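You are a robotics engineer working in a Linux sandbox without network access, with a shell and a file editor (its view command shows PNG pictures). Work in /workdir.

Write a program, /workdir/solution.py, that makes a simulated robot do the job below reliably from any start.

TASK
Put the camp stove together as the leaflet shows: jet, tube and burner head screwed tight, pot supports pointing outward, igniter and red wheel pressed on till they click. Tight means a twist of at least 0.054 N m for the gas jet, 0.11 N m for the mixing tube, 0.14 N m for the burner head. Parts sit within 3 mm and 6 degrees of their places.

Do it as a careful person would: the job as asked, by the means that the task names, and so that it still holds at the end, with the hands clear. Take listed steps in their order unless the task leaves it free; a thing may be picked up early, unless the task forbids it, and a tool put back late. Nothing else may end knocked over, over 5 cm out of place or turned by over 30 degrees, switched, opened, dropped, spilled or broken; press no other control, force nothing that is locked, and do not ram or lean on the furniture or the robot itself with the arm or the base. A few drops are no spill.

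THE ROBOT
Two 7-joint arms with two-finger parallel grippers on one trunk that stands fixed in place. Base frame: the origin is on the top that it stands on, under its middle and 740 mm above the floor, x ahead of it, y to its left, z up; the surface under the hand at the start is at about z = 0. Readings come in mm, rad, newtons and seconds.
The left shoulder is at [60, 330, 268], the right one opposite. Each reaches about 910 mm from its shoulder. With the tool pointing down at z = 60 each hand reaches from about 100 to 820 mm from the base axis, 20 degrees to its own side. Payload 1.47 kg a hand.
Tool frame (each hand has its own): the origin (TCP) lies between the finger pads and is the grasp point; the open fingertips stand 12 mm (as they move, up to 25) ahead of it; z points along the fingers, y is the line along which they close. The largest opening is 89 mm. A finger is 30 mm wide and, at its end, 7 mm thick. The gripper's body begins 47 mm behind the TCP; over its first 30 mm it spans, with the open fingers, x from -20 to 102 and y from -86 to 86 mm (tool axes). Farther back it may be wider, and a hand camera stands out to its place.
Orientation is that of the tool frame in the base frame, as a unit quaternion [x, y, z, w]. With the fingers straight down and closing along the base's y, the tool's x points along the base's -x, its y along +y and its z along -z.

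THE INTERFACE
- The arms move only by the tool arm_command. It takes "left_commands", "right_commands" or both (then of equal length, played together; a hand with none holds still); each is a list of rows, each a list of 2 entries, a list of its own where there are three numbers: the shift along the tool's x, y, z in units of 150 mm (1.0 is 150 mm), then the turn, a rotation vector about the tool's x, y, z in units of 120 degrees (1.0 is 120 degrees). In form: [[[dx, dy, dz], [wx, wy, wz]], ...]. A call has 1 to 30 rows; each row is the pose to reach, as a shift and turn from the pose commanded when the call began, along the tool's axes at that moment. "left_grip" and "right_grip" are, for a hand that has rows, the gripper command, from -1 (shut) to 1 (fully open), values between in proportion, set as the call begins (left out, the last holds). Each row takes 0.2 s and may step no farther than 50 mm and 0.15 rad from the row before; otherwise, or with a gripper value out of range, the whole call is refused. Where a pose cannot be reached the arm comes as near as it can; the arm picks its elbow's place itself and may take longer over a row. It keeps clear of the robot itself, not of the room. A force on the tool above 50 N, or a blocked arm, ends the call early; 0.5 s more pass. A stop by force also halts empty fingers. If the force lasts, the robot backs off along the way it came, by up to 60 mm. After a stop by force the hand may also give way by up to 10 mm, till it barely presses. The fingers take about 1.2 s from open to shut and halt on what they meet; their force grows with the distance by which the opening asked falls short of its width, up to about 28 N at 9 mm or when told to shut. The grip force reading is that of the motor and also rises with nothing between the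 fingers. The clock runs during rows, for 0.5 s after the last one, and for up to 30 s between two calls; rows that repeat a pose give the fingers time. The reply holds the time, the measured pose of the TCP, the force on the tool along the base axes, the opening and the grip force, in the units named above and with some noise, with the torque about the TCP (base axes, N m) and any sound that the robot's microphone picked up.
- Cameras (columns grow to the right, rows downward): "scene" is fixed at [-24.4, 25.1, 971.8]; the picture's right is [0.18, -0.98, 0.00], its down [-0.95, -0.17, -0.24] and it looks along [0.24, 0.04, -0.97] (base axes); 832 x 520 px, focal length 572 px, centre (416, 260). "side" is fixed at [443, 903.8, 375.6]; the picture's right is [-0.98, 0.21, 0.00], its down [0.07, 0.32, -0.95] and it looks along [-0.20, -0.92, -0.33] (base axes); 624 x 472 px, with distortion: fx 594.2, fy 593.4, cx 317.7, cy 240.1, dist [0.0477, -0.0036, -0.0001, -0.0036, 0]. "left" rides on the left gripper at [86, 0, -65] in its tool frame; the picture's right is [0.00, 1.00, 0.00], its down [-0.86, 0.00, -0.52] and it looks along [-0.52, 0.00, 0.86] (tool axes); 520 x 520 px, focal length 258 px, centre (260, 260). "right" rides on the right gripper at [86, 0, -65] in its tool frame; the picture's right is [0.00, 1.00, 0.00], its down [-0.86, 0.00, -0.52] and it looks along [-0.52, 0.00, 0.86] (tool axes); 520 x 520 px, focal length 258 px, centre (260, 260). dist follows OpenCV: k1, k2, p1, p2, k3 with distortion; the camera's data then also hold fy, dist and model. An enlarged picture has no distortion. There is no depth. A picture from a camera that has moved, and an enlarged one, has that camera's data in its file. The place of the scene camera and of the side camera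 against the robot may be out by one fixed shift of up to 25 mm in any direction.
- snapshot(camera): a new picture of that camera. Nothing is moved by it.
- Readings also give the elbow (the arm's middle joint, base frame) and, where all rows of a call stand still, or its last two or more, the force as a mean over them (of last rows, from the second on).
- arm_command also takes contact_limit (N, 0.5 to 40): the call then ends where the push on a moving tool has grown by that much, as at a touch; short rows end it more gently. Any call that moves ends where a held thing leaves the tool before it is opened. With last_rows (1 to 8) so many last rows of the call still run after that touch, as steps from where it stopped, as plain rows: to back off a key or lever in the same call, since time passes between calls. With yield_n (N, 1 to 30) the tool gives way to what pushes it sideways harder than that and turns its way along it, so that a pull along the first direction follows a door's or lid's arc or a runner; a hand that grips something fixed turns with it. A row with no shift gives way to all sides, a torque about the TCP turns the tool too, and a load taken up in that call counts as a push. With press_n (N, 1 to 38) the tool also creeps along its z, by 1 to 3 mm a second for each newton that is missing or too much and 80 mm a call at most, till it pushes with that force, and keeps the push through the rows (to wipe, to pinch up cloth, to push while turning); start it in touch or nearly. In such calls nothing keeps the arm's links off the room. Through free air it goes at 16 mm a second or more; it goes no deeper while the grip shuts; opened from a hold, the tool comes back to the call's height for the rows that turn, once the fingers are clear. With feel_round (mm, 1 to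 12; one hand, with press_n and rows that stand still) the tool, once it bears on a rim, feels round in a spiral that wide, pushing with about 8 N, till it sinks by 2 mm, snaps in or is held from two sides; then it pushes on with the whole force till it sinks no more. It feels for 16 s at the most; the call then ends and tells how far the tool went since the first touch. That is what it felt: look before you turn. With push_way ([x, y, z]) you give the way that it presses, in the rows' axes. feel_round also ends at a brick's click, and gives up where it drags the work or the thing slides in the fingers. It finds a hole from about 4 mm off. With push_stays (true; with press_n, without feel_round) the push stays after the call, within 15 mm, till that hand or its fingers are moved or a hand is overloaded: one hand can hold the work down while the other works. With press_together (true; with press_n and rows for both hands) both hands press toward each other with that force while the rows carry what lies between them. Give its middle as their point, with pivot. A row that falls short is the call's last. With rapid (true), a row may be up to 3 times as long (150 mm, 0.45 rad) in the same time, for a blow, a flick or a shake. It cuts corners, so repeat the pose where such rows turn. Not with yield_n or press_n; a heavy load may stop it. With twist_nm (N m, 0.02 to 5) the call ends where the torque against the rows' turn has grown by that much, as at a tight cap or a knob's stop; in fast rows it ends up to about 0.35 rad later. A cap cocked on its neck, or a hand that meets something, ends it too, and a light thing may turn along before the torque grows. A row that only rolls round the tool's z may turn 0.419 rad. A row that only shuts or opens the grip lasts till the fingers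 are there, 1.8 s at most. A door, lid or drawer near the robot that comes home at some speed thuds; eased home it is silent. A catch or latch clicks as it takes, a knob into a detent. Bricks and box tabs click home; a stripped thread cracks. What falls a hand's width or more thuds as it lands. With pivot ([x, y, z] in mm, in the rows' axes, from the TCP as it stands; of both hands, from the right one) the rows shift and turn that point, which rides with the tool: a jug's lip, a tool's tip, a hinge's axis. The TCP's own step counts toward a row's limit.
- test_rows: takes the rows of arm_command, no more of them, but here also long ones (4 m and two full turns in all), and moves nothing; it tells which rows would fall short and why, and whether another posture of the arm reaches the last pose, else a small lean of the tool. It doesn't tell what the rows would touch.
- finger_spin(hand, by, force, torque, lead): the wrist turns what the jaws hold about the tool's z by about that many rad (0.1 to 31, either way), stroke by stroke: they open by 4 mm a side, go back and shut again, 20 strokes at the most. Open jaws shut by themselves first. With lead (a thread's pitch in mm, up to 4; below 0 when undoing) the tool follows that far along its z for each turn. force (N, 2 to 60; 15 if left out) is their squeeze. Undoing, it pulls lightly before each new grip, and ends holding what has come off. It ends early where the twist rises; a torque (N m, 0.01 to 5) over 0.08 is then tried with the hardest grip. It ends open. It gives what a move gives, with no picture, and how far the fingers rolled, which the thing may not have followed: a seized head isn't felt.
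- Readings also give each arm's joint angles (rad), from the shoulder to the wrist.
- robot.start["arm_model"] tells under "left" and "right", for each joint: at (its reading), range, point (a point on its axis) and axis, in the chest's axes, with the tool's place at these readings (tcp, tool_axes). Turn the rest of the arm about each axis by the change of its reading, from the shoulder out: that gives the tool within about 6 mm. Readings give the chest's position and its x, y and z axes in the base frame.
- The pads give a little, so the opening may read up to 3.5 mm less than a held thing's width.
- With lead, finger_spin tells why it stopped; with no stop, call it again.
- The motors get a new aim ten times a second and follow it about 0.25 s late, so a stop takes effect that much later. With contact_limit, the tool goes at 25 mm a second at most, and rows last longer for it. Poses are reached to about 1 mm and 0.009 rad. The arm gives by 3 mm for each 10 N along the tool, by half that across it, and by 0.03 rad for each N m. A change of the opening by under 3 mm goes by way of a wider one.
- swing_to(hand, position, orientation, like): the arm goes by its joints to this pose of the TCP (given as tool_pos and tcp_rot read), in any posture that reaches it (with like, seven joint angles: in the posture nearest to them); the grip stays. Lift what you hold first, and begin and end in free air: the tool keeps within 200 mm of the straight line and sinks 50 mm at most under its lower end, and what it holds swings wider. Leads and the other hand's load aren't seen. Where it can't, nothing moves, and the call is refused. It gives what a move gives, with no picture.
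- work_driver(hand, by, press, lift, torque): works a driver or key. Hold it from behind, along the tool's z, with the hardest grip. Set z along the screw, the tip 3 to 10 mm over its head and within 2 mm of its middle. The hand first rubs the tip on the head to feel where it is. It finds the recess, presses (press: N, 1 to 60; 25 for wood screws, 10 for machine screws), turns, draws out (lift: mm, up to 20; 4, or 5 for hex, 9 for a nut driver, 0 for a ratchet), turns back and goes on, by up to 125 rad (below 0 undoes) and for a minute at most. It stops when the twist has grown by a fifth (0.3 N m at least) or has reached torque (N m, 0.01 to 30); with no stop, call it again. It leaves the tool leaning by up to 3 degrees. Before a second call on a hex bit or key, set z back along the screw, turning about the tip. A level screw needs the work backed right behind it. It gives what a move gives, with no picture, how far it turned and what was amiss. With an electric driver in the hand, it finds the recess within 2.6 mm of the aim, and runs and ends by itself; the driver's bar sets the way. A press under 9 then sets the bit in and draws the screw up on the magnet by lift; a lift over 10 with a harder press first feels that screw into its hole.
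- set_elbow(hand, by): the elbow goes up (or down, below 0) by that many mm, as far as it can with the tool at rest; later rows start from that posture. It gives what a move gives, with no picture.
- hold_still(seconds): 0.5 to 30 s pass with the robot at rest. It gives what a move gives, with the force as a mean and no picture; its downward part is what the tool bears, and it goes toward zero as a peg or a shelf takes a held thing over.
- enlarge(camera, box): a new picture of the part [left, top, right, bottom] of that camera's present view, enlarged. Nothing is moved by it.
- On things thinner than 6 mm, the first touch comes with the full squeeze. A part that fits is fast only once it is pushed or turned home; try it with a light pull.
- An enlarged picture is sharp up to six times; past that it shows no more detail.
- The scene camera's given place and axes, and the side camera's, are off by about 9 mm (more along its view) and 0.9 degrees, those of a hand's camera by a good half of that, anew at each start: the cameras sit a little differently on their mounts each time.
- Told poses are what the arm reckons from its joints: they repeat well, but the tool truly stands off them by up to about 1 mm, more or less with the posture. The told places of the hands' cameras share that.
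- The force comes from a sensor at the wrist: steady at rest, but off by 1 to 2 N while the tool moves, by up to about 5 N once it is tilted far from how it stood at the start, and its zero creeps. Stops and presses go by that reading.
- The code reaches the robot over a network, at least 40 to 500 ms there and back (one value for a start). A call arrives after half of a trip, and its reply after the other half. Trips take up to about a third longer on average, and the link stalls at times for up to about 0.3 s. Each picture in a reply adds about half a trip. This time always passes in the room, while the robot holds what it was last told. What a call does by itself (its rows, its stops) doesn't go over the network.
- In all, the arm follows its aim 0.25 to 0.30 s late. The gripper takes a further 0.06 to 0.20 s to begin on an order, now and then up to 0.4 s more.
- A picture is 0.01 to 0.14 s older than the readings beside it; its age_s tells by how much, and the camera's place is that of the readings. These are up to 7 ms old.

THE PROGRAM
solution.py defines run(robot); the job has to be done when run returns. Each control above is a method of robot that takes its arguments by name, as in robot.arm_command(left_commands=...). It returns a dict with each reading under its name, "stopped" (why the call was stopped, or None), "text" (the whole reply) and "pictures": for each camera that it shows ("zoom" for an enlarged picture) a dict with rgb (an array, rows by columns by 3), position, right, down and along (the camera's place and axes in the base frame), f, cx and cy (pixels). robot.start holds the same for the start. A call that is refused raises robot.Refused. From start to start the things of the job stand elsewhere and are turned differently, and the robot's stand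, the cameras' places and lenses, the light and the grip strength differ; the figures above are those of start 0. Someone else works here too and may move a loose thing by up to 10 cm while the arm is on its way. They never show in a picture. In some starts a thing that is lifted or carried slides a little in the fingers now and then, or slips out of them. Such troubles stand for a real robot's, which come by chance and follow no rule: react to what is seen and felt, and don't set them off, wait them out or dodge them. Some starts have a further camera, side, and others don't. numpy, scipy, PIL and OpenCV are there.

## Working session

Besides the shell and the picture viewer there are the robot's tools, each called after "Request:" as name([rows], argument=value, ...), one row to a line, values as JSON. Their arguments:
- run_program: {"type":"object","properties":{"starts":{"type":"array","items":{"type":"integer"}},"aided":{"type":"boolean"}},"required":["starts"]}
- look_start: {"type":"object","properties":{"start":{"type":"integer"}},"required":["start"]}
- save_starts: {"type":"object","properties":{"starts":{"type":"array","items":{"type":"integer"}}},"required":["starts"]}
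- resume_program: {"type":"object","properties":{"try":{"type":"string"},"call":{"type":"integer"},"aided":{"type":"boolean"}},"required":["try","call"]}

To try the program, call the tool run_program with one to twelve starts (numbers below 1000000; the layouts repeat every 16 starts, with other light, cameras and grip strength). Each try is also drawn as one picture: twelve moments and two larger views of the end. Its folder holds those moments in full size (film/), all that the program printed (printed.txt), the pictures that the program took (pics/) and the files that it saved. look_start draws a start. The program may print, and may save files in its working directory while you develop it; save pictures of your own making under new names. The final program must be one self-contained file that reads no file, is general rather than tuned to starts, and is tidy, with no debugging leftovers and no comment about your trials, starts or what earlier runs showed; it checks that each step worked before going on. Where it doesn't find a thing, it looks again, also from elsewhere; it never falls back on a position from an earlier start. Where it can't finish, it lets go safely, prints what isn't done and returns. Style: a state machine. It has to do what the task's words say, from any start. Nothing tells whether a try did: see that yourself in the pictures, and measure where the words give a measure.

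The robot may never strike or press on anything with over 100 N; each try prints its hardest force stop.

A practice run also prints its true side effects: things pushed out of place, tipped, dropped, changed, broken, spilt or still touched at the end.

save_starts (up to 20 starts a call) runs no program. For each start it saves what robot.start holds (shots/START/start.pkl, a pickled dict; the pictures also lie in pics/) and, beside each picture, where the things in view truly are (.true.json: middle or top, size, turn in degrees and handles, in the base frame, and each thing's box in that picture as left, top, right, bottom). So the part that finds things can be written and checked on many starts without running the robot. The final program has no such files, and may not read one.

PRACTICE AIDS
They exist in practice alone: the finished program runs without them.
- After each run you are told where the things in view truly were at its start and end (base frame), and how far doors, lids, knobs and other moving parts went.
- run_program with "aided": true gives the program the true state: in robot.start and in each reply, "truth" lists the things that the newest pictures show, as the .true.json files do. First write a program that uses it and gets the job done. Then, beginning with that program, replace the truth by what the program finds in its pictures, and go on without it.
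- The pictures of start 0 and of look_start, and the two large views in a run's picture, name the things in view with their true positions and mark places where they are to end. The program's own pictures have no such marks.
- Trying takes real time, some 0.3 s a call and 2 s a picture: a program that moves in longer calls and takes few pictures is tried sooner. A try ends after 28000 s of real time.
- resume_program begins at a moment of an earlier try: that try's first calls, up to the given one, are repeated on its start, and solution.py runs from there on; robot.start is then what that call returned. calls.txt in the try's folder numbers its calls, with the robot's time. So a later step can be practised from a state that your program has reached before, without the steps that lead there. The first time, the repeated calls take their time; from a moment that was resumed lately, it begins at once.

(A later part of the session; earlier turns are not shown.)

Request:
run_program(starts=[1000,1001,1002,1003,1004,1005], aided=true)

```text
start 1000: the program ran to its end; ended at 867 s after 548 calls; force stops 0; side effects: none; picture: runs/023_start1000/film.png
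truly, at the start (base frame, mm): stove base middle [308.0, 76.0, 17.0], turned -107.0 degrees; air collar middle [417.0, 269.0, 9.0], turned -57.0 degrees; wind guard middle [286.0, 406.0, 7.0], turned -92.0 degrees; pot support middle [143.0, -201.0, 56.0], turned -80.0 degrees; pot support middle [191.0, -192.0, 56.0], turned -80.0 degrees; pot support middle [238.0, -184.0, 56.0], turned -80.0 degrees; pot support middle [285.0, -176.0, 56.0], turned -80.0 degrees; gas jet middle [249.0, -53.0, 8.0], turned -162.0 degrees; mixing tube middle [125.0, 235.0, 29.0], turned 33.0 degrees; burner head middle [323.0, 220.0, 16.0], turned -146.0 degrees; igniter middle [443.0, -86.0, 31.0], turned -2.0 degrees; valve wheel middle [406.0, -182.0, 9.0], turned 57.0 degrees; leaflet middle [599.0, 131.0, 133.0], turned -88.0 degrees; peg block middle [340.0, -88.0, 11.0], turned -90.0 degrees; slotted rest middle [214.0, -187.0, 14.0], turned -80.0 degrees
truly, at the end (base frame, mm): stove base middle [308.0, 76.0, 17.0], turned -107.0 degrees; air collar middle [323.0, 71.0, 23.0], turned -44.0 degrees; wind guard middle [322.0, 72.0, 66.0], turned -131.0 degrees; pot support middle [263.0, 41.0, 58.0], turned -152.0 degrees; pot support middle [378.0, 103.0, 58.0], turned 28.0 degrees; pot support middle [291.0, 131.0, 58.0], turned 118.0 degrees; pot support middle [352.0, 15.0, 58.0], turned -62.0 degrees; gas jet middle [322.0, 72.0, 34.0], turned 13.0 degrees; mixing tube middle [322.0, 72.0, 43.0], turned -164.0 degrees; burner head middle [322.0, 72.0, 77.0], turned -16.0 degrees; igniter middle [366.0, 58.0, 46.0], turned 26.0 degrees; valve wheel middle [234.0, 99.0, 31.0], turned 176.0 degrees
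[81] gas jet: 0.24 N m after 3.01 turns
[88] gas jet: 0.7 mm high, 0.5 mm aside, leaning by 0.1 degrees
[164] mixing tube: 0.19 N m after 2.98 turns
[171] mixing tube: -0.1 mm high, 0.1 mm aside, leaning by 0.0 degrees
[202] air collar: 0.4 mm high, 0.6 mm aside, leaning by 0.6 degrees
[234] wind guard: -0.1 mm high, 0.2 mm aside, leaning by 0.1 degrees
[285] burner head: 0.24 N m after 3.05 turns
[292] burner head: -0.2 mm high, 0.1 mm aside, leaning by 0.0 degrees
[327] igniter: 0.3 mm high, 0.2 mm aside, leaning by 0.1 degrees
[362] pot support: -0.0 mm high, 0.7 mm aside, leaning by 3.8 degrees
[397] pot support: -0.0 mm high, 1.3 mm aside, leaning by 1.1 degrees
[429] pot support: 0.1 mm high, 1.1 mm aside, leaning by 4.1 degrees
[464] pot support: -0.2 mm high, 0.5 mm aside, leaning by 0.1 degrees
[499] valve wheel: 0.1 mm high, 0.2 mm aside, leaning by 0.2 degrees
[510] pot support: 0.2 mm high, 0.9 mm aside, leaning by 4.0 degrees
[514] pot support: 6.0 mm high, 1.2 mm aside, leaning by 4.0 degrees
[521] pot support: 0.6 mm high, 0.4 mm aside, leaning by 0.8 degrees
[525] pot support: 0.2 mm high, 0.6 mm aside, leaning by 3.8 degrees
[529] pot support: -0.2 mm high, 0.4 mm aside, leaning by 0.2 degrees
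[533] burner head: -0.1 mm high, 0.2 mm aside, leaning by 0.1 degrees
[537] wind guard: 0.3 mm high, 0.7 mm aside, leaning by 0.1 degrees
[541] valve wheel: 0.1 mm high, 0.1 mm aside, leaning by 0.3 degrees
[545] igniter: -0.3 mm high, 0.3 mm aside, leaning by 0.0 degrees
[548] The stove is put together.
clock 866.5 calls 548

start 1001: the program ran to its end; ended at 893 s after 596 calls; force stops 0; side effects: none; picture: runs/023_start1001/film.png
truly, at the start (base frame, mm): stove base middle [248.0, 156.0, 17.0], turned 91.0 degrees; air collar middle [322.0, 285.0, 9.0], turned 90.0 degrees; wind guard middle [229.0, 403.0, 7.0], turned 153.0 degrees; pot support middle [191.0, -124.0, 56.0], turned -87.0 degrees; pot support middle [239.0, -122.0, 56.0], turned -87.0 degrees; pot support middle [287.0, -119.0, 56.0], turned -87.0 degrees; pot support middle [335.0, -117.0, 56.0], turned -87.0 degrees; gas jet middle [264.0, 305.0, 8.0], turned 30.0 degrees; mixing tube middle [316.0, 419.0, 29.0], turned -170.0 degrees; burner head middle [235.0, 10.0, 16.0], turned 20.0 degrees; igniter middle [179.0, 50.0, 31.0], turned -32.0 degrees; valve wheel middle [420.0, 131.0, 9.0], turned -32.0 degrees; leaflet middle [622.0, 78.0, 133.0], turned -101.0 degrees; slotted rest middle [263.0, -119.0, 14.0], turned -87.0 degrees; peg block middle [340.0, 12.0, 11.0], turned -90.0 degrees
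truly, at the end (base frame, mm): stove base middle [247.0, 156.0, 17.0], turned 87.0 degrees; air collar middle [232.0, 157.0, 23.0], turned 117.0 degrees; wind guard middle [232.0, 157.0, 66.0], turned 97.0 degrees; pot support middle [276.0, 107.0, 58.0], turned -48.0 degrees; pot support middle [181.0, 113.0, 58.0], turned -138.0 degrees; pot support middle [281.0, 202.0, 58.0], turned 42.0 degrees; pot support middle [187.0, 207.0, 58.0], turned 131.0 degrees; gas jet middle [231.0, 157.0, 34.0], turned 132.0 degrees; mixing tube middle [231.0, 157.0, 43.0], turned 22.0 degrees; burner head middle [231.0, 157.0, 77.0], turned 119.0 degrees; igniter middle [186.0, 160.0, 46.0], turned -140.0 degrees; valve wheel middle [323.0, 152.0, 31.0], turned -50.0 degrees
[94] gas jet: 0.18 N m after 3.01 turns
[100] gas jet: 0.6 mm high, 0.3 mm aside, leaning by 0.0 degrees
[152] mixing tube: 0.19 N m after 3.02 turns
[159] mixing tube: -0.0 mm high, 0.1 mm aside, leaning by 0.1 degrees
[190] air collar: 0.5 mm high, 0.7 mm aside, leaning by 0.3 degrees
[219] wind guard: -0.1 mm high, 0.6 mm aside, leaning by 0.1 degrees
[275] burner head: 0.26 N m after 3.06 turns
[281] burner head: -0.3 mm high, 0.2 mm aside, leaning by 0.1 degrees
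[325] igniter: 0.1 mm high, 0.4 mm aside, leaning by 0.4 degrees
[359] pot support: -0.1 mm high, 0.8 mm aside, leaning by 3.9 degrees
[391] pot support: -0.2 mm high, 1.0 mm aside, leaning by 3.9 degrees
[439] pot support: 2.7 mm high, 0.6 mm aside, leaning by 1.2 degrees
[467] pot support: 0.0 mm high, 0.8 mm aside, leaning by 3.9 degrees
[501] pot support: 0.0 mm high, 0.6 mm aside, leaning by 3.9 degrees
[547] valve wheel: 0.4 mm high, 0.3 mm aside, leaning by 0.4 degrees
[558] pot support: 0.0 mm high, 1.1 mm aside, leaning by 4.0 degrees
[562] pot support: 0.1 mm high, 0.7 mm aside, leaning by 3.9 degrees
[566] pot support: -0.0 mm high, 1.3 mm aside, leaning by 4.0 degrees
[570] pot support: 18.1 mm high, 1.6 mm aside, leaning by 3.0 degrees
[577] pot support: 0.3 mm high, 0.6 mm aside, leaning by 3.8 degrees
[581] burner head: -0.2 mm high, 0.1 mm aside, leaning by 0.1 degrees
[585] wind guard: 0.2 mm high, 0.3 mm aside, leaning by 0.0 degrees
[589] valve wheel: 0.4 mm high, 0.2 mm aside, leaning by 0.3 degrees
[593] igniter: 1.3 mm high, 0.8 mm aside, leaning by 0.2 degrees
[596] The stove is put together.
clock 892.5 calls 596

start 1002: the program ran to its end; ended at 786 s after 609 calls; force stops 0; side effects: none; picture: runs/023_start1002/film.png
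truly, at the start (base frame, mm): stove base middle [188.0, 23.0, 17.0], turned 174.0 degrees; air collar middle [383.0, 392.0, 9.0], turned -15.0 degrees; wind guard middle [372.0, 216.0, 7.0], turned -155.0 degrees; pot support middle [136.0, -132.0, 56.0], turned -89.0 degrees; pot support middle [184.0, -131.0, 56.0], turned -89.0 degrees; pot support middle [232.0, -130.0, 56.0], turned -89.0 degrees; pot support middle [280.0, -129.0, 56.0], turned -89.0 degrees; gas jet middle [440.0, 49.0, 8.0], turned -128.0 degrees; mixing tube middle [213.0, 301.0, 29.0], turned 143.0 degrees; burner head middle [196.0, 220.0, 16.0], turned -112.0 degrees; igniter middle [327.0, 173.0, 31.0], turned -41.0 degrees; valve wheel middle [323.0, -226.0, 9.0], turned -92.0 degrees; leaflet middle [614.0, -1.0, 133.0], turned -97.0 degrees; peg block middle [340.0, -38.0, 11.0], turned -90.0 degrees; slotted rest middle [208.0, -129.0, 14.0], turned -89.0 degrees
truly, at the end (base frame, mm): stove base middle [188.0, 22.0, 17.0], turned 174.0 degrees; air collar middle [187.0, 6.0, 23.0], turned 114.0 degrees; wind guard middle [186.0, 6.0, 66.0], turned 120.0 degrees; pot support middle [134.0, -35.0, 58.0], turned -141.0 degrees; pot support middle [146.0, 57.0, 58.0], turned 129.0 degrees; pot support middle [184.0, -132.0, 56.0], turned -89.0 degrees; pot support middle [228.0, -46.0, 58.0], turned -51.0 degrees; gas jet middle [186.0, 6.0, 34.0], turned 84.0 degrees; mixing tube middle [186.0, 6.0, 43.0], turned -130.0 degrees; burner head middle [186.0, 6.0, 77.0], turned -13.0 degrees; igniter middle [181.0, -39.0, 46.0], turned -62.0 degrees; valve wheel middle [323.0, -226.0, 9.0], turned -92.0 degrees
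[79] gas jet: 0.20 N m after 3.01 turns
[85] gas jet: 0.7 mm high, 0.5 mm aside, leaning by 0.0 degrees
[115] screw: the fingers met something beside the mixing tube
[121] mixing tube: 4.6 mm high, 0.0 mm aside, leaning by 0.1 degrees
[126] mixing tube: 4.6 mm high, 0.0 mm aside, leaning by 0.1 degrees
[133] mixing tube: 4.5 mm high, 0.1 mm aside, leaning by 0.1 degrees
[140] mixing tube: 4.4 mm high, 0.2 mm aside, leaning by 0.1 degrees
[175] mixing tube: 0.19 N m after 5.60 turns
[181] mixing tube: 0.3 mm high, 0.1 mm aside, leaning by 0.0 degrees
[212] air collar: 0.3 mm high, 0.7 mm aside, leaning by 0.7 degrees
[242] wind guard: -0.0 mm high, 0.5 mm aside, leaning by 0.0 degrees
[291] burner head: 0.24 N m after 3.04 turns
[297] burner head: -0.2 mm high, 0.1 mm aside, leaning by 0.1 degrees
[333] igniter: 0.4 mm high, 0.2 mm aside, leaning by 0.1 degrees
[390] the pot support doesn't go in
[407] pot support: 0.5 mm high, 1.1 mm aside, leaning by 4.0 degrees
[439] pot support: -0.2 mm high, 0.8 mm aside, leaning by 0.3 degrees
[471] pot support: 0.4 mm high, 0.8 mm aside, leaning by 3.2 degrees
[492] lower: the pot support met something on the way down
[498] lower: the pot support met something on the way down
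[504] lower: the pot support met something on the way down
[510] lower: the pot support met something on the way down
[516] lower: the pot support met something on the way down
[522] lower: the pot support met something on the way down
[528] lower: the pot support met something on the way down
[534] lower: the pot support met something on the way down
[540] lower: the pot support met something on the way down
[546] lower: the pot support met something on the way down
[552] lower: the pot support met something on the way down
[558] lower: the pot support met something on the way down
[564] lower: the pot support met something on the way down
[570] lower: the pot support met something on the way down
[576] lower: the pot support met something on the way down
[582] lower: the pot support met something on the way down
[588] lower: the pot support met something on the way down
[594] lower: the pot support met something on the way down
[600] lower: the pot support met something on the way down
[609] Not done: pot support, valve wheel
clock 786.3 calls 609

start 1003: the program ran to its end; ended at 917 s after 526 calls; force stops 0; side effects: none; picture: runs/023_start1003/film.png
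truly, at the start (base frame, mm): stove base middle [247.0, 104.0, 17.0], turned -84.0 degrees; air collar middle [356.0, 280.0, 9.0], turned 101.0 degrees; wind guard middle [417.0, 389.0, 7.0], turned -80.0 degrees; pot support middle [196.0, -122.0, 56.0], turned -95.0 degrees; pot support middle [244.0, -126.0, 56.0], turned -95.0 degrees; pot support middle [291.0, -131.0, 56.0], turned -95.0 degrees; pot support middle [339.0, -135.0, 56.0], turned -95.0 degrees; gas jet middle [181.0, 277.0, 8.0], turned 161.0 degrees; mixing tube middle [195.0, 406.0, 29.0], turned -144.0 degrees; burner head middle [241.0, 265.0, 16.0], turned -160.0 degrees; igniter middle [431.0, -10.0, 31.0], turned 174.0 degrees; valve wheel middle [416.0, -263.0, 9.0], turned -57.0 degrees; peg block middle [340.0, -38.0, 11.0], turned -90.0 degrees; leaflet middle [604.0, -20.0, 133.0], turned -85.0 degrees; slotted rest middle [268.0, -128.0, 14.0], turned -95.0 degrees
truly, at the end (base frame, mm): stove base middle [247.0, 104.0, 17.0], turned -90.0 degrees; air collar middle [263.0, 103.0, 23.0], turned 145.0 degrees; wind guard middle [263.0, 105.0, 66.0], turned -160.0 degrees; pot support middle [215.0, 57.0, 58.0], turned -136.0 degrees; pot support middle [309.0, 150.0, 58.0], turned 44.0 degrees; pot support middle [216.0, 152.0, 58.0], turned 135.0 degrees; pot support middle [310.0, 57.0, 58.0], turned -46.0 degrees; gas jet middle [262.0, 104.0, 34.0], turned -106.0 degrees; mixing tube middle [262.0, 104.0, 43.0], turned -40.0 degrees; burner head middle [262.0, 104.0, 77.0], turned -40.0 degrees; igniter middle [308.0, 104.0, 46.0], turned -22.0 degrees; valve wheel middle [170.0, 105.0, 31.0], turned 107.0 degrees
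[83] gas jet: 0.18 N m after 3.01 turns
[89] gas jet: 0.9 mm high, 0.5 mm aside, leaning by 0.1 degrees
[149] mixing tube: 0.20 N m after 3.02 turns
[156] mixing tube: 0.0 mm high, 0.1 mm aside, leaning by 0.1 degrees
[186] air collar: 0.2 mm high, 0.8 mm aside, leaning by 0.6 degrees
[215] wind guard: 0.1 mm high, 0.5 mm aside, leaning by 0.0 degrees
[275] burner head: 0.24 N m after 3.31 turns
[281] burner head: -0.1 mm high, 0.1 mm aside, leaning by 0.2 degrees
[316] igniter: 0.1 mm high, 0.1 mm aside, leaning by 0.0 degrees
[350] pot support: 0.3 mm high, 0.8 mm aside, leaning by 3.4 degrees
[382] pot support: -0.0 mm high, 0.6 mm aside, leaning by 3.9 degrees
[415] pot support: -0.1 mm high, 0.7 mm aside, leaning by 0.3 degrees
[448] pot support: 0.4 mm high, 0.7 mm aside, leaning by 3.2 degrees
[484] valve wheel: 0.5 mm high, 0.4 mm aside, leaning by 0.4 degrees
[488] pot support: -0.0 mm high, 1.1 mm aside, leaning by 4.0 degrees
[492] pot support: 18.0 mm high, 1.2 mm aside, leaning by 0.2 degrees
[499] pot support: -0.0 mm high, 1.4 mm aside, leaning by 0.7 degrees
[503] pot support: 0.2 mm high, 0.7 mm aside, leaning by 3.4 degrees
[507] pot support: -0.2 mm high, 0.6 mm aside, leaning by 4.1 degrees
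[511] burner head: 0.0 mm high, 0.1 mm aside, leaning by 0.1 degrees
[515] wind guard: 0.4 mm high, 0.7 mm aside, leaning by 0.1 degrees
[519] valve wheel: 0.4 mm high, 0.2 mm aside, leaning by 0.3 degrees
[523] igniter: -0.1 mm high, 0.2 mm aside, leaning by 0.0 degrees
[526] The stove is put together.
clock 916.9 calls 526

start 1004: the program ran to its end; ended at 735 s after 533 calls; force stops 0; side effects: none; picture: runs/023_start1004/film.png
truly, at the start (base frame, mm): stove base middle [266.0, 71.0, 17.0], turned 102.0 degrees; air collar middle [171.0, 294.0, 9.0], turned 93.0 degrees; wind guard middle [213.0, 224.0, 7.0], turned -171.0 degrees; pot support middle [317.0, -192.0, 56.0], turned -111.0 degrees; pot support middle [362.0, -209.0, 56.0], turned -111.0 degrees; pot support middle [407.0, -226.0, 56.0], turned -111.0 degrees; pot support middle [452.0, -243.0, 56.0], turned -111.0 degrees; gas jet middle [411.0, 67.0, 8.0], turned -59.0 degrees; mixing tube middle [491.0, 72.0, 29.0], turned 37.0 degrees; burner head middle [344.0, 259.0, 16.0], turned -88.0 degrees; igniter middle [132.0, -99.0, 31.0], turned 94.0 degrees; valve wheel middle [403.0, -99.0, 9.0], turned -47.0 degrees; slotted rest middle [385.0, -216.0, 14.0], turned -111.0 degrees; peg block middle [340.0, -88.0, 11.0], turned -90.0 degrees; leaflet middle [645.0, 98.0, 133.0], turned -84.0 degrees
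truly, at the end (base frame, mm): stove base middle [267.0, 71.0, 17.0], turned 103.0 degrees; air collar middle [251.0, 67.0, 23.0], turned 46.0 degrees; wind guard middle [252.0, 67.0, 66.0], turned -151.0 degrees; pot support middle [195.0, 103.0, 58.0], turned 148.0 degrees; pot support middle [308.0, 32.0, 58.0], turned -32.0 degrees; pot support middle [216.0, 11.0, 58.0], turned -122.0 degrees; pot support middle [285.0, 123.0, 58.0], turned 58.0 degrees; gas jet middle [251.0, 68.0, 34.0], turned 148.0 degrees; mixing tube middle [251.0, 68.0, 43.0], turned 170.0 degrees; burner head middle [251.0, 68.0, 77.0], turned 25.0 degrees; igniter middle [207.0, 57.0, 46.0], turned -72.0 degrees; valve wheel middle [341.0, 88.0, 31.0], turned -17.0 degrees
[78] gas jet: 0.22 N m after 3.01 turns
[85] gas jet: 0.8 mm high, 0.5 mm aside, leaning by 0.0 degrees
[135] mixing tube: 0.19 N m after 3.00 turns
[142] mixing tube: 0.2 mm high, 0.0 mm aside, leaning by 0.1 degrees
[175] air collar: 0.3 mm high, 0.5 mm aside, leaning by 0.2 degrees
[204] wind guard: -0.1 mm high, 0.3 mm aside, leaning by 0.0 degrees
[259] burner head: 0.29 N m after 3.05 turns
[265] burner head: -0.2 mm high, 0.1 mm aside, leaning by 0.1 degrees
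[304] igniter: -0.2 mm high, 0.0 mm aside, leaning by 0.1 degrees
[337] pot support: -0.5 mm high, 1.7 mm aside, leaning by 0.8 degrees
[369] pot support: 0.6 mm high, 1.2 mm aside, leaning by 4.1 degrees
[403] pot support: 0.0 mm high, 0.9 mm aside, leaning by 3.8 degrees
[437] pot support: -0.0 mm high, 0.7 mm aside, leaning by 3.3 degrees
[491] valve wheel: 0.3 mm high, 0.1 mm aside, leaning by 0.2 degrees
[502] pot support: -0.2 mm high, 0.6 mm aside, leaning by 3.3 degrees
[506] pot support: -0.1 mm high, 0.6 mm aside, leaning by 4.1 degrees
[510] pot support: -0.0 mm high, 0.9 mm aside, leaning by 3.1 degrees
[514] pot support: -0.2 mm high, 0.3 mm aside, leaning by 0.1 degrees
[518] burner head: -0.0 mm high, 0.1 mm aside, leaning by 0.2 degrees
[522] wind guard: 0.3 mm high, 0.3 mm aside, leaning by 0.1 degrees
[526] valve wheel: 0.3 mm high, 0.1 mm aside, leaning by 0.4 degrees
[530] igniter: -0.3 mm high, 0.2 mm aside, leaning by 0.1 degrees
[533] The stove is put together.
clock 735.4 calls 533

start 1005: the program ran to its end; ended at 276 s after 172 calls; force stops 0; side effects: none; picture: runs/023_start1005/film.png
truly, at the start (base frame, mm): stove base middle [427.0, -194.0, 17.0], turned -43.0 degrees; air collar middle [79.0, -211.0, 9.0], turned 11.0 degrees; wind guard middle [183.0, -331.0, 7.0], turned 63.0 degrees; pot support middle [485.0, -567.0, 56.0], turned -8.0 degrees; pot support middle [492.0, -520.0, 56.0], turned -8.0 degrees; pot support middle [499.0, -472.0, 56.0], turned -8.0 degrees; pot support middle [506.0, -425.0, 56.0], turned -8.0 degrees; gas jet middle [347.0, -337.0, 8.0], turned -46.0 degrees; mixing tube middle [323.0, 3.0, 29.0], turned 157.0 degrees; burner head middle [252.0, -106.0, 16.0],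 turned 176.0 degrees; igniter middle [586.0, -403.0, 31.0], turned 59.0 degrees; valve wheel middle [727.0, -383.0, 9.0], turned 59.0 degrees; leaflet middle [609.0, -14.0, 133.0], turned -56.0 degrees; slotted rest middle [495.0, -496.0, 14.0], turned -8.0 degrees; peg block middle [515.0, -317.0, 11.0], turned -45.0 degrees
truly, at the end (base frame, mm): stove base middle [426.0, -194.0, 17.0], turned -43.0 degrees; air collar middle [9.0, -260.0, 9.0], turned 13.0 degrees; wind guard middle [183.0, -331.0, 7.0], turned 63.0 degrees; pot support middle [485.0, -567.0, 56.0], turned -8.0 degrees; pot support middle [492.0, -520.0, 56.0], turned -8.0 degrees; pot support middle [499.0, -472.0, 56.0], turned -8.0 degrees; pot support middle [506.0, -425.0, 56.0], turned -8.0 degrees; gas jet middle [437.0, -182.0, 34.0], turned -131.0 degrees; mixing tube middle [437.0, -182.0, 43.0], turned -45.0 degrees; burner head middle [252.0, -106.0, 16.0], turned 176.0 degrees; igniter middle [586.0, -403.0, 31.0], turned 59.0 degrees; valve wheel middle [727.0, -383.0, 9.0], turned 59.0 degrees
[90] gas jet: 0.10 N m after 3.00 turns
[97] gas jet: 0.5 mm high, 0.3 mm aside, leaning by 0.2 degrees
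[146] mixing tube: 0.19 N m after 3.00 turns
[153] mixing tube: 0.0 mm high, 0.0 mm aside, leaning by 0.0 degrees
[165] aim: no grip on the air collar is within reach
[166] approach: no grip on the air collar is within reach
[167] approach: no grip on the air collar is within reach
[168] approach: no grip on the air collar is within reach
[169] approach: no grip on the air collar is within reach
[172] Not done: air collar, wind guard, burner head, igniter, pot support, pot support, pot support, pot support, valve wheel
clock 276.0 calls 172
```

```bash
cd /workdir; cat dev/lg.sh; bash dev/lg.sh 023_start1005 153 172 220; echo; bash dev/lg.sh 023_start1002 472 500 220
```

```text
#!/bin/bash
# lg.sh run from to : log lines between two call numbers, without the rest-before-look rows
awk -v a=$2 -v b=$3 '{ if ($1 ~ /^[0-9]+$/) n=$1; if (n>=a && n<=b) print }' /workdir/runs/$1/log.txt | grep -v '(cpu' | grep -v 'arm_c comma=1 p=' | sed -e 's/arm_c comma=/n/' -e 's/stopped in row/STOP/' -e 's/(left hand): //; s/(right hand): //' -e 's/the force on the tool changed.*/touch/; s/the torque grew by.*/twist/' -e 's/  */ /g' -e 's/\[ /[/g' | cut -c1-${4:-190}
 154 t=255 r n2 p=[437.5 -181.8 179.9] yaw=31 tilt=0.3 F=[0.2 -0.1 -0.2] Tz=0.000 w=36.4 j7=-11 j3=7 
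 155 t=257 r swing p=[80.7 -199.6 199.9] yaw=75 tilt=16.7 F=[0.5 -0.1 0.4] Tz=-0.020 w=36.4 j7=2 j3=2 
 156 t=259 r n1 grip=1.0 p=[80.7 -199.5 199.9] yaw=75 tilt=16.9 F=[0.2 -0.1 0.1] Tz=0.000 w=88.9 j7=2 j3=1 
 [158] seen: air collar [78.5 -210.8] ERR=[-0.4 0.2 -0.7] | missing: []
== AIM air collar effort=3
 pick air collar right cost=23.9 p=[78.9 -209.5 29.8] r=122 roll=-6 lean=17
 159 t=262 r n3 grip=0.19 p=[81.5 -198.5 66.8] yaw=75 tilt=17.3 F=[0.6 -0.2 0.1] Tz=-0.020 w=52.8 j7=1 j3=3 
 [161] fit air collar q=0.07 p=[75.9 -217.7 0. ] yaw=0.0 tilt=0.0 moved=[-2.6 -7. 0. ] ERR=[66.9 42.3 -0.7]
== APPROACH air collar effort=4
 pick air collar right cost=24.3 p=[78.5 -209.5 29.8] r=122 roll=9 lean=17
 162 t=264 r n3 p=[81.8 -198.8 200.4] yaw=75 tilt=16.7 F=[0.3 -0.2 -0.1] Tz=-0.010 w=52.8 j7=2 j3=1 
 163 t=266 r n3 grip=1.0 p=[78.4 -197.9 200.2] yaw=90 tilt=16.9 F=[0.3 -0.2 0.2] Tz=-0.010 w=88.9 j7=-7 j3=2 
 [165] seen: air collar [8.5 -260.6] ERR=[-0.5 -0.6 -0.7] | missing: []
== AIM air collar effort=5
PRINT aim: no grip on the air collar is within reach
== RECOVER air collar effort=16
== NEXT air collar effort=17
== APPROACH air collar effort=18
PRINT approach: no grip on the air collar is within reach
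== RECOVER air collar effort=29
== NEXT air collar effort=30
== APPROACH air collar effort=31
PRINT approach: no grip on the air collar is within reach
== RECOVER air collar effort=42
== NEXT air collar effort=43
== APPROACH air collar effort=44
PRINT approach: no grip on the air collar is within reach
== RECOVER air collar effort=55
== NEXT air collar effort=56
== APPROACH air collar effort=57
PRINT approach: no grip on the air collar is within reach
 171 t=275 r swing p=[225.9 -503.6 480. ] yaw=44 tilt=0.1 F=[-0.2 0.5 0. ] Tz=0.000 w=88.9 j7=-90 j3=0 
PRINT Not done: air collar, wind guard, burner head, igniter, pot support, pot support, pot support, pot support, valve wheel

 473 t=655 r swing p=[231.2 -129.8 199.7] yaw=91 tilt=1.9 F=[0. 0.3 0.5] Tz=-0.010 w=88.9 j7=-44 j3=0 
 474 t=656 r n1 grip=1.0 p=[231.5 -129.5 199.5] yaw=91 tilt=1.9 F=[-0.1 0.2 0.7] Tz=-0.020 w=88.9 j7=-44 j3=0 
 [476] seen: slotted rest [207.7 -130.5] ERR=[-0.3 -0.5 -0.2] | missing: []
== AIM pot support effort=3
 pick pot support right cost=6.8 p=[231.6 -128.7 107.4] r=264 roll=42 lean=2
 477 t=660 r n2 grip=-0.48 p=[231.5 -129.7 147.1] yaw=91 tilt=1.7 F=[0.2 0.1 0.5] Tz=-0.020 w=22.8 j7=-44 j3=1 
 [479] fit slotted rest q=0.97 p=[207.4 -130.1 0. ] yaw=-88.7 tilt=0.0 moved=[-0.2 0.4 0. ] ERR=[-0.6 -0.1 -0.2]
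 [481] fit pot support q=0.88 p=[231.6 -120.1 10. ] yaw=-88.3 tilt=1.9 moved=[0.4 0. 0. ] ERR=[-0.2 -0.1 -1. ]
 pick pot support right cost=6.9 p=[231.6 -128.3 107.4] r=265 roll=42 lean=2
== GRASP pot support effort=4
 483 t=664 r n3 conta=8 p=[231.9 -128. 107. ] yaw=92 tilt=1.8 F=[0.3 0. 0.8] Tz=-0.010 w=22.8 j7=-45 j3=1 
 484 t=666 r n1 grip=-1.0 p=[231.9 -128.1 107. ] yaw=92 tilt=1.8 F=[0.1 0.1 0.8] Tz=-0.010 w=3.1 j7=-45 j3=1 
 485 t=667 r n6 p=[232.1 -128.4 137. ] yaw=92 tilt=1.8 F=[-0.2 0.3 0.1] Tz=-0.010 w=3.1 j7=-44 j3=1 
== CARRY pot support effort=5
 486 t=668 r n3 p=[231.9 -128.2 252.2] yaw=92 tilt=1.8 F=[0. 0.4 0.2] Tz=-0.020 w=3.1 j7=-44 j3=1 
 487 t=671 r swing p=[139.3 -31. 251.7] yaw=39 tilt=0.6 F=[-0.1 0.1 0.3] Tz=-0.010 w=3.1 j7=35 j3=1 
 [490] fit stove base q=0.79 p=[185.8 6.4 0.2] yaw=-96.3 tilt=0.1 moved=[0.1 0.4 0.2] ERR=[-3.9 -30.8 1.4]
== LOWER pot support effort=6
 492 t=675 r n14 conta=5 p=[139.9 -29.9 201.9] yaw=39 tilt=0.6 F=[0.2 0.5 1.7] Tz=-0.020 w=3.1 j7=35 j3=1 STOP 6 touch
PRINT lower: the pot support met something on the way down
== RECOVER pot support effort=7
== CARRY pot support effort=8
 [496] fit stove base q=0.80 p=[185.9 6. -0. ] yaw=-96.2 tilt=0.0 moved=[0.1 -0.4 -0. ] ERR=[-3.7 -31.2 1.2]
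== LOWER pot support effort=9
 498 t=681 r n14 conta=5 p=[139.5 -30.3 202. ] yaw=39 tilt=0.2 F=[0. 0.4 1.6] Tz=-0.010 w=3.1 j7=35 j3=2 STOP 6 touch
PRINT lower: the pot support met something on the way down
== RECOVER pot support effort=10
== CARRY pot support effort=11
```

View /workdir/runs/023_start1005/film.png

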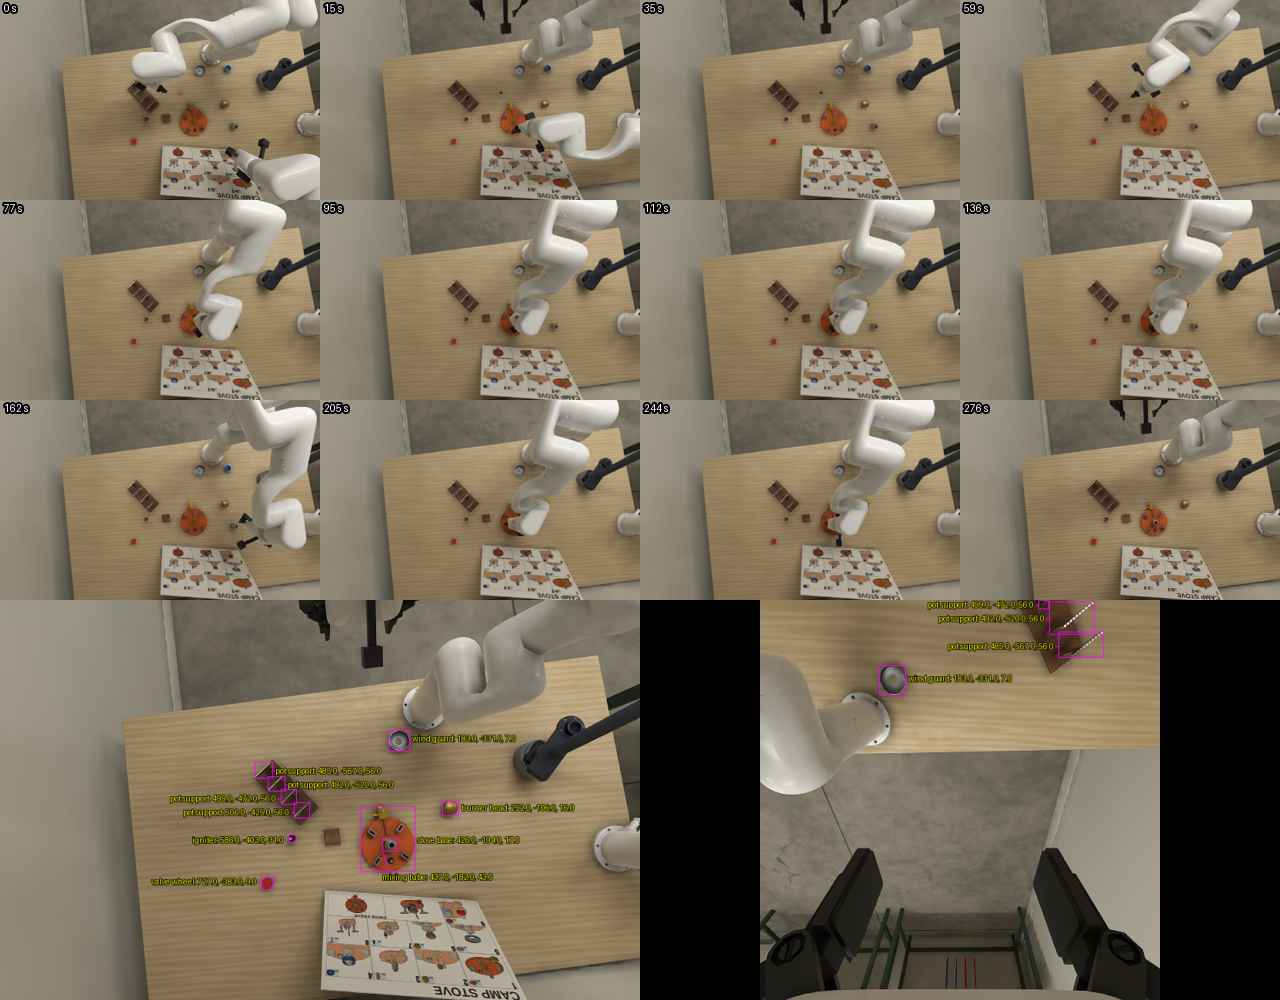

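```bash
cd /workdir; bash dev/lg.sh 023_start1002 345 472 200 | grep -v "^== \(NEXT\|APPROACH\|AIM\)" | awk 'NR<200' | cut -c1-170 | grep -v "slotted rest"
```

```text
 347 t=494 r n3 conta=8 p=[136.5 -129.7 107.5] yaw=91 tilt=1.8 F=[-0.1 0.1 0.5] Tz=0.000 w=22.8 j7=-24 j3=1 
 348 t=495 r n2 p=[134.9 -129.8 107.6] yaw=91 tilt=1.8 F=[-0.1 0.2 0.4] Tz=-0.010 w=22.8 j7=-24 j3=1 
 349 t=496 r n2 p=[136.4 -129.8 107.5] yaw=91 tilt=1.8 F=[-0.1 0.1 0.4] Tz=-0.010 w=22.8 j7=-24 j3=1 
 350 t=497 r n1 grip=-1.0 p=[136.4 -129.8 107.4] yaw=91 tilt=1.8 F=[-0.2 0. 0.5] Tz=-0.010 w=2.8 j7=-24 j3=1 
 351 t=499 r n5 p=[136.8 -129.8 137.3] yaw=91 tilt=1.8 F=[0.1 0. -0.3] Tz=0.000 w=2.8 j7=-24 j3=1 
== CARRY pot support effort=5
 352 t=500 r n3 p=[136.1 -129.6 252.6] yaw=91 tilt=1.8 F=[0.1 0.1 0.3] Tz=-0.020 w=2.8 j7=-23 j3=1 
 353 t=502 r swing p=[147.8 -40.7 253. ] yaw=51 tilt=0.1 F=[0.2 -0.1 0.1] Tz=-0.010 w=2.8 j7=21 j3=2 
 354 t=503 r n2 p=[148.2 -40.9 207. ] yaw=51 tilt=0.1 F=[-0.1 0.4 -0.2] Tz=-0.010 w=2.8 j7=21 j3=3 
 [356] fit stove base q=0.62 p=[185.9 5.6 0.2] yaw=92.2 tilt=0.0 moved=[-0.2 -0. 0.2] ERR=[-2.7 -1.1 1.4]
== LOWER pot support effort=6
 358 t=508 r n11 conta=5 p=[144.9 -38.2 153.5] yaw=47 tilt=0.0 F=[0.3 0.4 0.2] Tz=-0.010 w=2.8 j7=25 j3=5 
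 [360] fit stove base q=0.60 p=[185.7 6.3 0. ] yaw=88.1 tilt=0.0 moved=[-0.2 0.6 0. ] ERR=[-1.8 -0.4 1.3]
 362 t=510 r n2 p=[141.9 -34.1 151.7] yaw=43 tilt=0.0 F=[0. 0.2 0.1] Tz=-0.010 w=2.8 j7=29 j3=6 
 363 t=511 r n2 p=[142.6 -35. 151.3] yaw=43 tilt=0.0 F=[0. 0.4 -0.2] Tz=0.000 w=2.8 j7=29 j3=6 
 364 t=515 r n23 conta=4 p=[141.9 -35.4 129.4] yaw=43 tilt=0.0 F=[0.5 0.3 1.1] Tz=-0.010 w=2.8 j7=29 j3=6 STOP 13 touch
 365 t=516 r n23 conta=5 p=[141.9 -35.3 129.4] yaw=43 tilt=0.2 F=[0.2 0.1 1.2] Tz=-0.010 w=2.8 j7=29 j3=6 STOP 4 touch
 367 t=518 r n2 conta=3 p=[143.7 -33. 131.1] yaw=43 tilt=0.0 F=[-0.1 0.1 0.1] Tz=-0.010 w=2.8 j7=29 j3=6 
 368 t=519 r n13 conta=4 p=[143.6 -33.3 129.4] yaw=43 tilt=0.0 F=[0.1 0.1 0.9] Tz=-0.020 w=2.8 j7=29 j3=6 STOP 3 touch
 369 t=520 r n23 conta=5 p=[143.6 -33.1 129.4] yaw=43 tilt=0.2 F=[0.1 -0.1 0.8] Tz=-0.010 w=2.8 j7=29 j3=6 STOP 4 touch
 371 t=522 r n3 conta=3 p=[139.8 -36.9 131.5] yaw=43 tilt=0.1 F=[-0.1 -0.1 -0.2] Tz=-0.010 w=2.8 j7=28 j3=6 
 372 t=523 r n13 conta=4 p=[139.9 -36.2 129.4] yaw=43 tilt=0.0 F=[0. 0.2 0.8] Tz=-0.010 w=2.8 j7=28 j3=7 STOP 3 touch
 373 t=525 r n23 conta=5 p=[139.9 -36. 129.4] yaw=43 tilt=0.0 F=[0.1 -0.2 1. ] Tz=-0.010 w=2.8 j7=28 j3=7 STOP 4 touch
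 375 t=527 r n4 conta=3 p=[145. -30.8 131.1] yaw=43 tilt=0.0 F=[-0.2 0. -0.1] Tz=-0.010 w=2.8 j7=28 j3=6 
 376 t=528 r n2 p=[145.6 -31.4 131.2] yaw=43 tilt=0.0 F=[0.2 0.1 0. ] Tz=-0.010 w=2.8 j7=28 j3=6 
 377 t=529 r n13 conta=4 p=[145.4 -31.6 129.5] yaw=43 tilt=0.0 F=[0.3 0. 0.8] Tz=-0.010 w=2.8 j7=28 j3=7 STOP 3 touch
 378 t=530 r n23 conta=5 p=[145.4 -31.4 129.5] yaw=43 tilt=0.1 F=[-0.1 -0.2 1.1] Tz=-0.010 w=2.8 j7=28 j3=7 STOP 4 touch
 380 t=532 r n5 conta=3 p=[137.7 -38.1 131.8] yaw=43 tilt=0.0 F=[0.1 0.1 0. ] Tz=-0.010 w=2.8 j7=29 j3=7 
 381 t=534 r n13 conta=4 p=[137.9 -37.5 129.5] yaw=43 tilt=0.1 F=[0. 0. 1.1] Tz=-0.010 w=2.8 j7=29 j3=7 STOP 4 touch
 382 t=535 r n23 conta=5 p=[137.9 -38.2 129.5] yaw=43 tilt=0.0 F=[-0.2 0.2 1.3] Tz=-0.010 w=2.8 j7=29 j3=7 STOP 4 touch
 384 t=538 r n7 conta=3 p=[147.1 -29.7 131.6] yaw=43 tilt=0.7 F=[-0.1 0.1 0.1] Tz=-0.010 w=2.8 j7=28 j3=7 
 385 t=539 r n13 conta=4 p=[147.1 -29.4 129.6] yaw=43 tilt=0.7 F=[-0.1 0.1 1.1] Tz=-0.010 w=2.8 j7=28 j3=7 STOP 3 touch
 386 t=541 r n23 conta=5 p=[147.1 -29.3 129.6] yaw=43 tilt=0.7 F=[-0.2 0. 1. ] Tz=-0.010 w=2.8 j7=28 j3=7 STOP 5 touch
 388 t=544 r n8 conta=3 p=[136.6 -40.1 131.3] yaw=43 tilt=0.0 F=[-0.1 0.3 0.1] Tz=-0.010 w=2.8 j7=29 j3=8 
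 389 t=545 r n13 conta=4 p=[136.4 -39.9 129.5] yaw=43 tilt=0.0 F=[0. -0.1 0.9] Tz=-0.010 w=2.8 j7=29 j3=8 STOP 3 touch
 390 t=546 r n23 conta=5 p=[136.1 -39.6 129.5] yaw=43 tilt=0.0 F=[-0.2 -0.1 1.2] Tz=-0.010 w=2.8 j7=29 j3=8 STOP 5 touch
PRINT the pot support doesn't go in
 391 t=548 r n7 p=[141.6 -34.4 161.4] yaw=43 tilt=0.1 F=[-0.2 0.4 0.2] Tz=-0.010 w=2.8 j7=28 j3=7 
== CARRY pot support effort=7
 392 t=549 r n2 p=[141.9 -35.1 207.4] yaw=43 tilt=0.1 F=[0.2 0.3 0. ] Tz=-0.020 w=2.8 j7=27 j3=7 
 [394] fit stove base q=0.91 p=[185.8 6.1 0.3] yaw=83.8 tilt=0.0 moved=[0.1 -0.2 0.3] ERR=[-0.6 -0.7 1.6]
== LOWER pot support effort=8
 396 t=554 r n11 conta=5 p=[138.8 -31.8 153.5] yaw=39 tilt=0.1 F=[0.3 0.2 0.5] Tz=-0.010 w=2.8 j7=32 j3=10 
 [398] fit stove base q=0.90 p=[185.8 6.2 0.1] yaw=83.8 tilt=0.0 moved=[0. 0.1 0.1] ERR=[-0.6 -0.6 1.4]
 400 t=561 r n23 conta=4 p=[138.5 -31.4 109.4] yaw=39 tilt=0.1 F=[-0.1 0.1 1.1] Tz=0.000 w=2.8 j7=32 j3=11 STOP 23 touch
 401 t=563 r n1 grip=-0.76 p=[138.5 -31.4 109.4] yaw=39 tilt=0.0 F=[0.1 0.4 0.6] Tz=0.000 w=10.8 j7=32 j3=11 
== CHECK pot support effort=9
 402 t=564 r n3 p=[138.4 -31.9 150.1] yaw=39 tilt=0.1 F=[0. 0. 0.6] Tz=-0.020 w=10.8 j7=31 j3=10 
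 403 t=566 r n8 grip=1.0 p=[143.6 -28.1 149.5] yaw=-16 tilt=0.1 F=[0.1 0.2 0.7] Tz=-0.010 w=88.5 j7=81 j3=21 
 [405] fit stove base q=0.91 p=[185.6 6.1 0.2] yaw=83.8 tilt=0.0 moved=[-0.2 -0.1 0.2] ERR=[-0.8 -0.6 1.5]
 [407] fit pot support q=0.95 p=[143.6 -27.7 12.8] yaw=-141.2 tilt=4.0 moved=[0.9 0.6 0.5] ERR=[-0.3 -0.5 -0.7]
PRINT pot support: 0.5 mm high, 1.1 mm aside, leaning by 4.0 degrees
 pick pot support right cost=10.6 p=[183.6 -128.8 107.4] r=236 roll=-147 lean=2
 409 t=573 r swing p=[183.9 -130.5 199.9] yaw=-89 tilt=2.0 F=[0.1 0.2 0.3] Tz=-0.010 w=88.5 j7=145 j3=1 
 410 t=574 r n1 grip=1.0 p=[183.9 -130.2 200.1] yaw=-89 tilt=2.0 F=[0.1 0.2 0.7] Tz=-0.010 w=88.5 j7=145 j3=1 
 pick pot support right cost=9.4 p=[183.5 -129. 107.4] r=236 roll=-147 lean=2
 413 t=577 r n2 grip=-0.48 p=[183.4 -130.1 146.8] yaw=-89 tilt=1.7 F=[-0.1 0. 0.5] Tz=-0.010 w=23.1 j7=145 j3=2 
 [417] fit pot support q=0.98 p=[183.3 -120.3 10. ] yaw=-88.9 tilt=1.9 moved=[0.1 0. -0. ] ERR=[-0.4 -0.3 -1. ]
 pick pot support right cost=9.4 p=[183.6 -128.5 107.4] r=236 roll=-147 lean=2
== GRASP pot support effort=4
 419 t=582 r n3 conta=8 p=[183.6 -128.6 107.2] yaw=-89 tilt=1.7 F=[0. 0. 0.6] Tz=-0.010 w=23.1 j7=145 j3=1 
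 420 t=583 r n1 grip=-1.0 p=[183.6 -128.5 107.2] yaw=-89 tilt=1.9 F=[0. 0.2 0.6] Tz=-0.010 w=2.8 j7=145 j3=1 
 421 t=584 r n5 p=[183.8 -128.4 137.8] yaw=-89 tilt=1.7 F=[0.2 0.4 0.1] Tz=-0.020 w=2.8 j7=145 j3=2 
== CARRY pot support effort=5
 422 t=586 r n3 p=[183.9 -129.2 252.2] yaw=-89 tilt=1.7 F=[0.3 0.2 0.2] Tz=-0.010 w=2.8 j7=146 j3=1 
 423 t=590 r swing p=[147.7 52.9 252.8] yaw=129 tilt=0.2 F=[0.3 0. 0.2] Tz=-0.020 w=2.8 j7=-52 j3=1 
 [426] fit stove base q=0.68 p=[185.9 5.8 0.1] yaw=-96.2 tilt=0.1 moved=[0.5 -0. 0.1] ERR=[-3.7 -31.4 1.4]
== LOWER pot support effort=6
 428 t=596 r n14 conta=5 p=[148.4 52.8 153.1] yaw=129 tilt=0.2 F=[-0.1 0.5 0.4] Tz=-0.010 w=2.8 j7=-52 j3=2 
 [430] fit stove base q=0.70 p=[186. 6.1 0.3] yaw=-96.2 tilt=0.1 moved=[0.1 0.3 0.3] ERR=[-3.6 -31.1 1.6]
 432 t=604 r n23 conta=4 p=[148.7 53.6 109.4] yaw=129 tilt=0.3 F=[0.3 0.4 0.9] Tz=-0.010 w=2.8 j7=-52 j3=2 STOP 23 touch
 433 t=605 r n1 grip=-0.76 p=[148.5 53.2 109.2] yaw=129 tilt=0.3 F=[-0.3 0.3 0.6] Tz=-0.010 w=10.8 j7=-52 j3=2 
== CHECK pot support effort=7
 434 t=606 r n3 p=[148.3 53.2 150. ] yaw=129 tilt=0.1 F=[0.1 0.1 0.4] Tz=-0.020 w=10.8 j7=-52 j3=3 
 435 t=609 r n10 grip=1.0 p=[151.3 48.2 151.3] yaw=-164 tilt=0.2 F=[-0.3 0. 0.6] Tz=-0.010 w=88.9 j7=-119 j3=-1 
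 [437] fit stove base q=0.69 p=[186.3 6.1 0.2] yaw=-96.3 tilt=0.1 moved=[0.2 -0. 0.2] ERR=[-3.4 -31.1 1.4]
 [439] fit pot support q=0.96 p=[152.5 49.4 11.9] yaw=129.1 tilt=0.4 moved=[0.7 0.4 -0.2] ERR=[0.2 -0.2 -0.9]
PRINT pot support: -0.2 mm high, 0.8 mm aside, leaning by 0.3 degrees
 pick pot support right cost=10.4 p=[279.4 -126.7 107.4] r=299 roll=48 lean=2
 441 t=615 r swing p=[279.4 -128.2 199.7] yaw=91 tilt=1.7 F=[0.1 0.2 0.3] Tz=-0.010 w=88.9 j7=-50 j3=-0 
 442 t=615 r n1 grip=1.0 p=[279.6 -127.9 199.9] yaw=91 tilt=1.6 F=[-0.1 0.1 0.9] Tz=-0.020 w=88.9 j7=-50 j3=-0 
 pick pot support right cost=8.0 p=[279.4 -127.5 107.4] r=299 roll=49 lean=2
 445 t=620 r n2 grip=-0.48 p=[279.4 -128.5 146.8] yaw=91 tilt=1.7 F=[0. 0. 0.7] Tz=-0.010 w=22.8 j7=-50 j3=-0 
 [449] fit pot support q=0.91 p=[279.1 -119. 10. ] yaw=-88.7 tilt=1.9 moved=[0.1 0. 0. ] ERR=[-0.5 -1. -1. ]
 pick pot support right cost=8.0 p=[279.7 -127.2 107.4] r=299 roll=49 lean=2
== GRASP pot support effort=4
 451 t=624 r n3 conta=8 p=[279.4 -126.9 107. ] yaw=91 tilt=1.7 F=[0.2 0.2 0.7] Tz=-0.010 w=22.8 j7=-51 j3=-0 
 452 t=626 r n1 grip=-1.0 p=[279.4 -127. 107. ] yaw=91 tilt=1.9 F=[0. 0.4 0.7] Tz=-0.010 w=3.1 j7=-51 j3=-1 
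 453 t=627 r n5 p=[279.7 -127.1 137.5] yaw=91 tilt=1.9 F=[-0.2 0.3 0.3] Tz=-0.020 w=3.1 j7=-51 j3=-0 
== CARRY pot support effort=5
 454 t=628 r n3 p=[279.3 -126.9 252.7] yaw=91 tilt=1.9 F=[0.2 0.3 0.5] Tz=-0.020 w=3.1 j7=-50 j3=-0 
 455 t=630 r swing p=[223.5 -41.5 252.3] yaw=128 tilt=0.2 F=[0.2 0.1 0.6] Tz=-0.010 w=3.1 j7=-68 j3=1 
 [458] fit stove base q=0.75 p=[186.2 5.6 -0. ] yaw=-96.3 tilt=0.1 moved=[-0.1 -0.5 -0. ] ERR=[-3.4 -31.6 1.2]
== LOWER pot support effort=6
 460 t=637 r n14 conta=5 p=[223.5 -41.1 153.1] yaw=128 tilt=0.2 F=[0.1 0. 0.2] Tz=-0.010 w=3.1 j7=-68 j3=2 
 [462] fit stove base q=0.70 p=[185.8 6. 0.4] yaw=-96.2 tilt=0.0 moved=[-0.4 0.4 0.4] ERR=[-3.8 -31.2 1.7]
 464 t=644 r n23 conta=4 p=[223.3 -40.1 109.1] yaw=128 tilt=0.2 F=[0.3 0.1 1.3] Tz=-0.010 w=3.1 j7=-68 j3=2 STOP 23 touch
 465 t=646 r n1 grip=-0.75 p=[223.3 -40.2 109.1] yaw=129 tilt=0.2 F=[0.3 0. 0.9] Tz=-0.010 w=10.8 j7=-68 j3=2 
== CHECK pot support effort=7
 466 t=647 r n3 p=[223.3 -40.8 149.8] yaw=129 tilt=0.2 F=[0.1 -0.1 0.4] Tz=-0.020 w=10.8 j7=-69 j3=2 
 467 t=649 r n10 grip=1.0 p=[220.3 -37.3 151.8] yaw=61 tilt=0.3 F=[0.2 0.2 0.5] Tz=-0.020 w=88.9 j7=-5 j3=13 
 [469] fit stove base q=0.75 p=[185.7 6. 0.1] yaw=-96.2 tilt=0.1 moved=[-0.1 0. 0.1] ERR=[-4. -31.2 1.3]
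 [471] fit pot support q=0.96 p=[220.1 -36.1 12.4] yaw=-51.7 tilt=3.3 moved=[-0.1 0.8 0.4] ERR=[-0.4 -0.5 -0.9]
PRINT pot support: 0.4 mm high, 0.8 mm aside, leaning by 3.2 degrees
 pick pot support right cost=7.6 p=[231.3 -128.3 107.4] r=265 roll=42 lean=2
```

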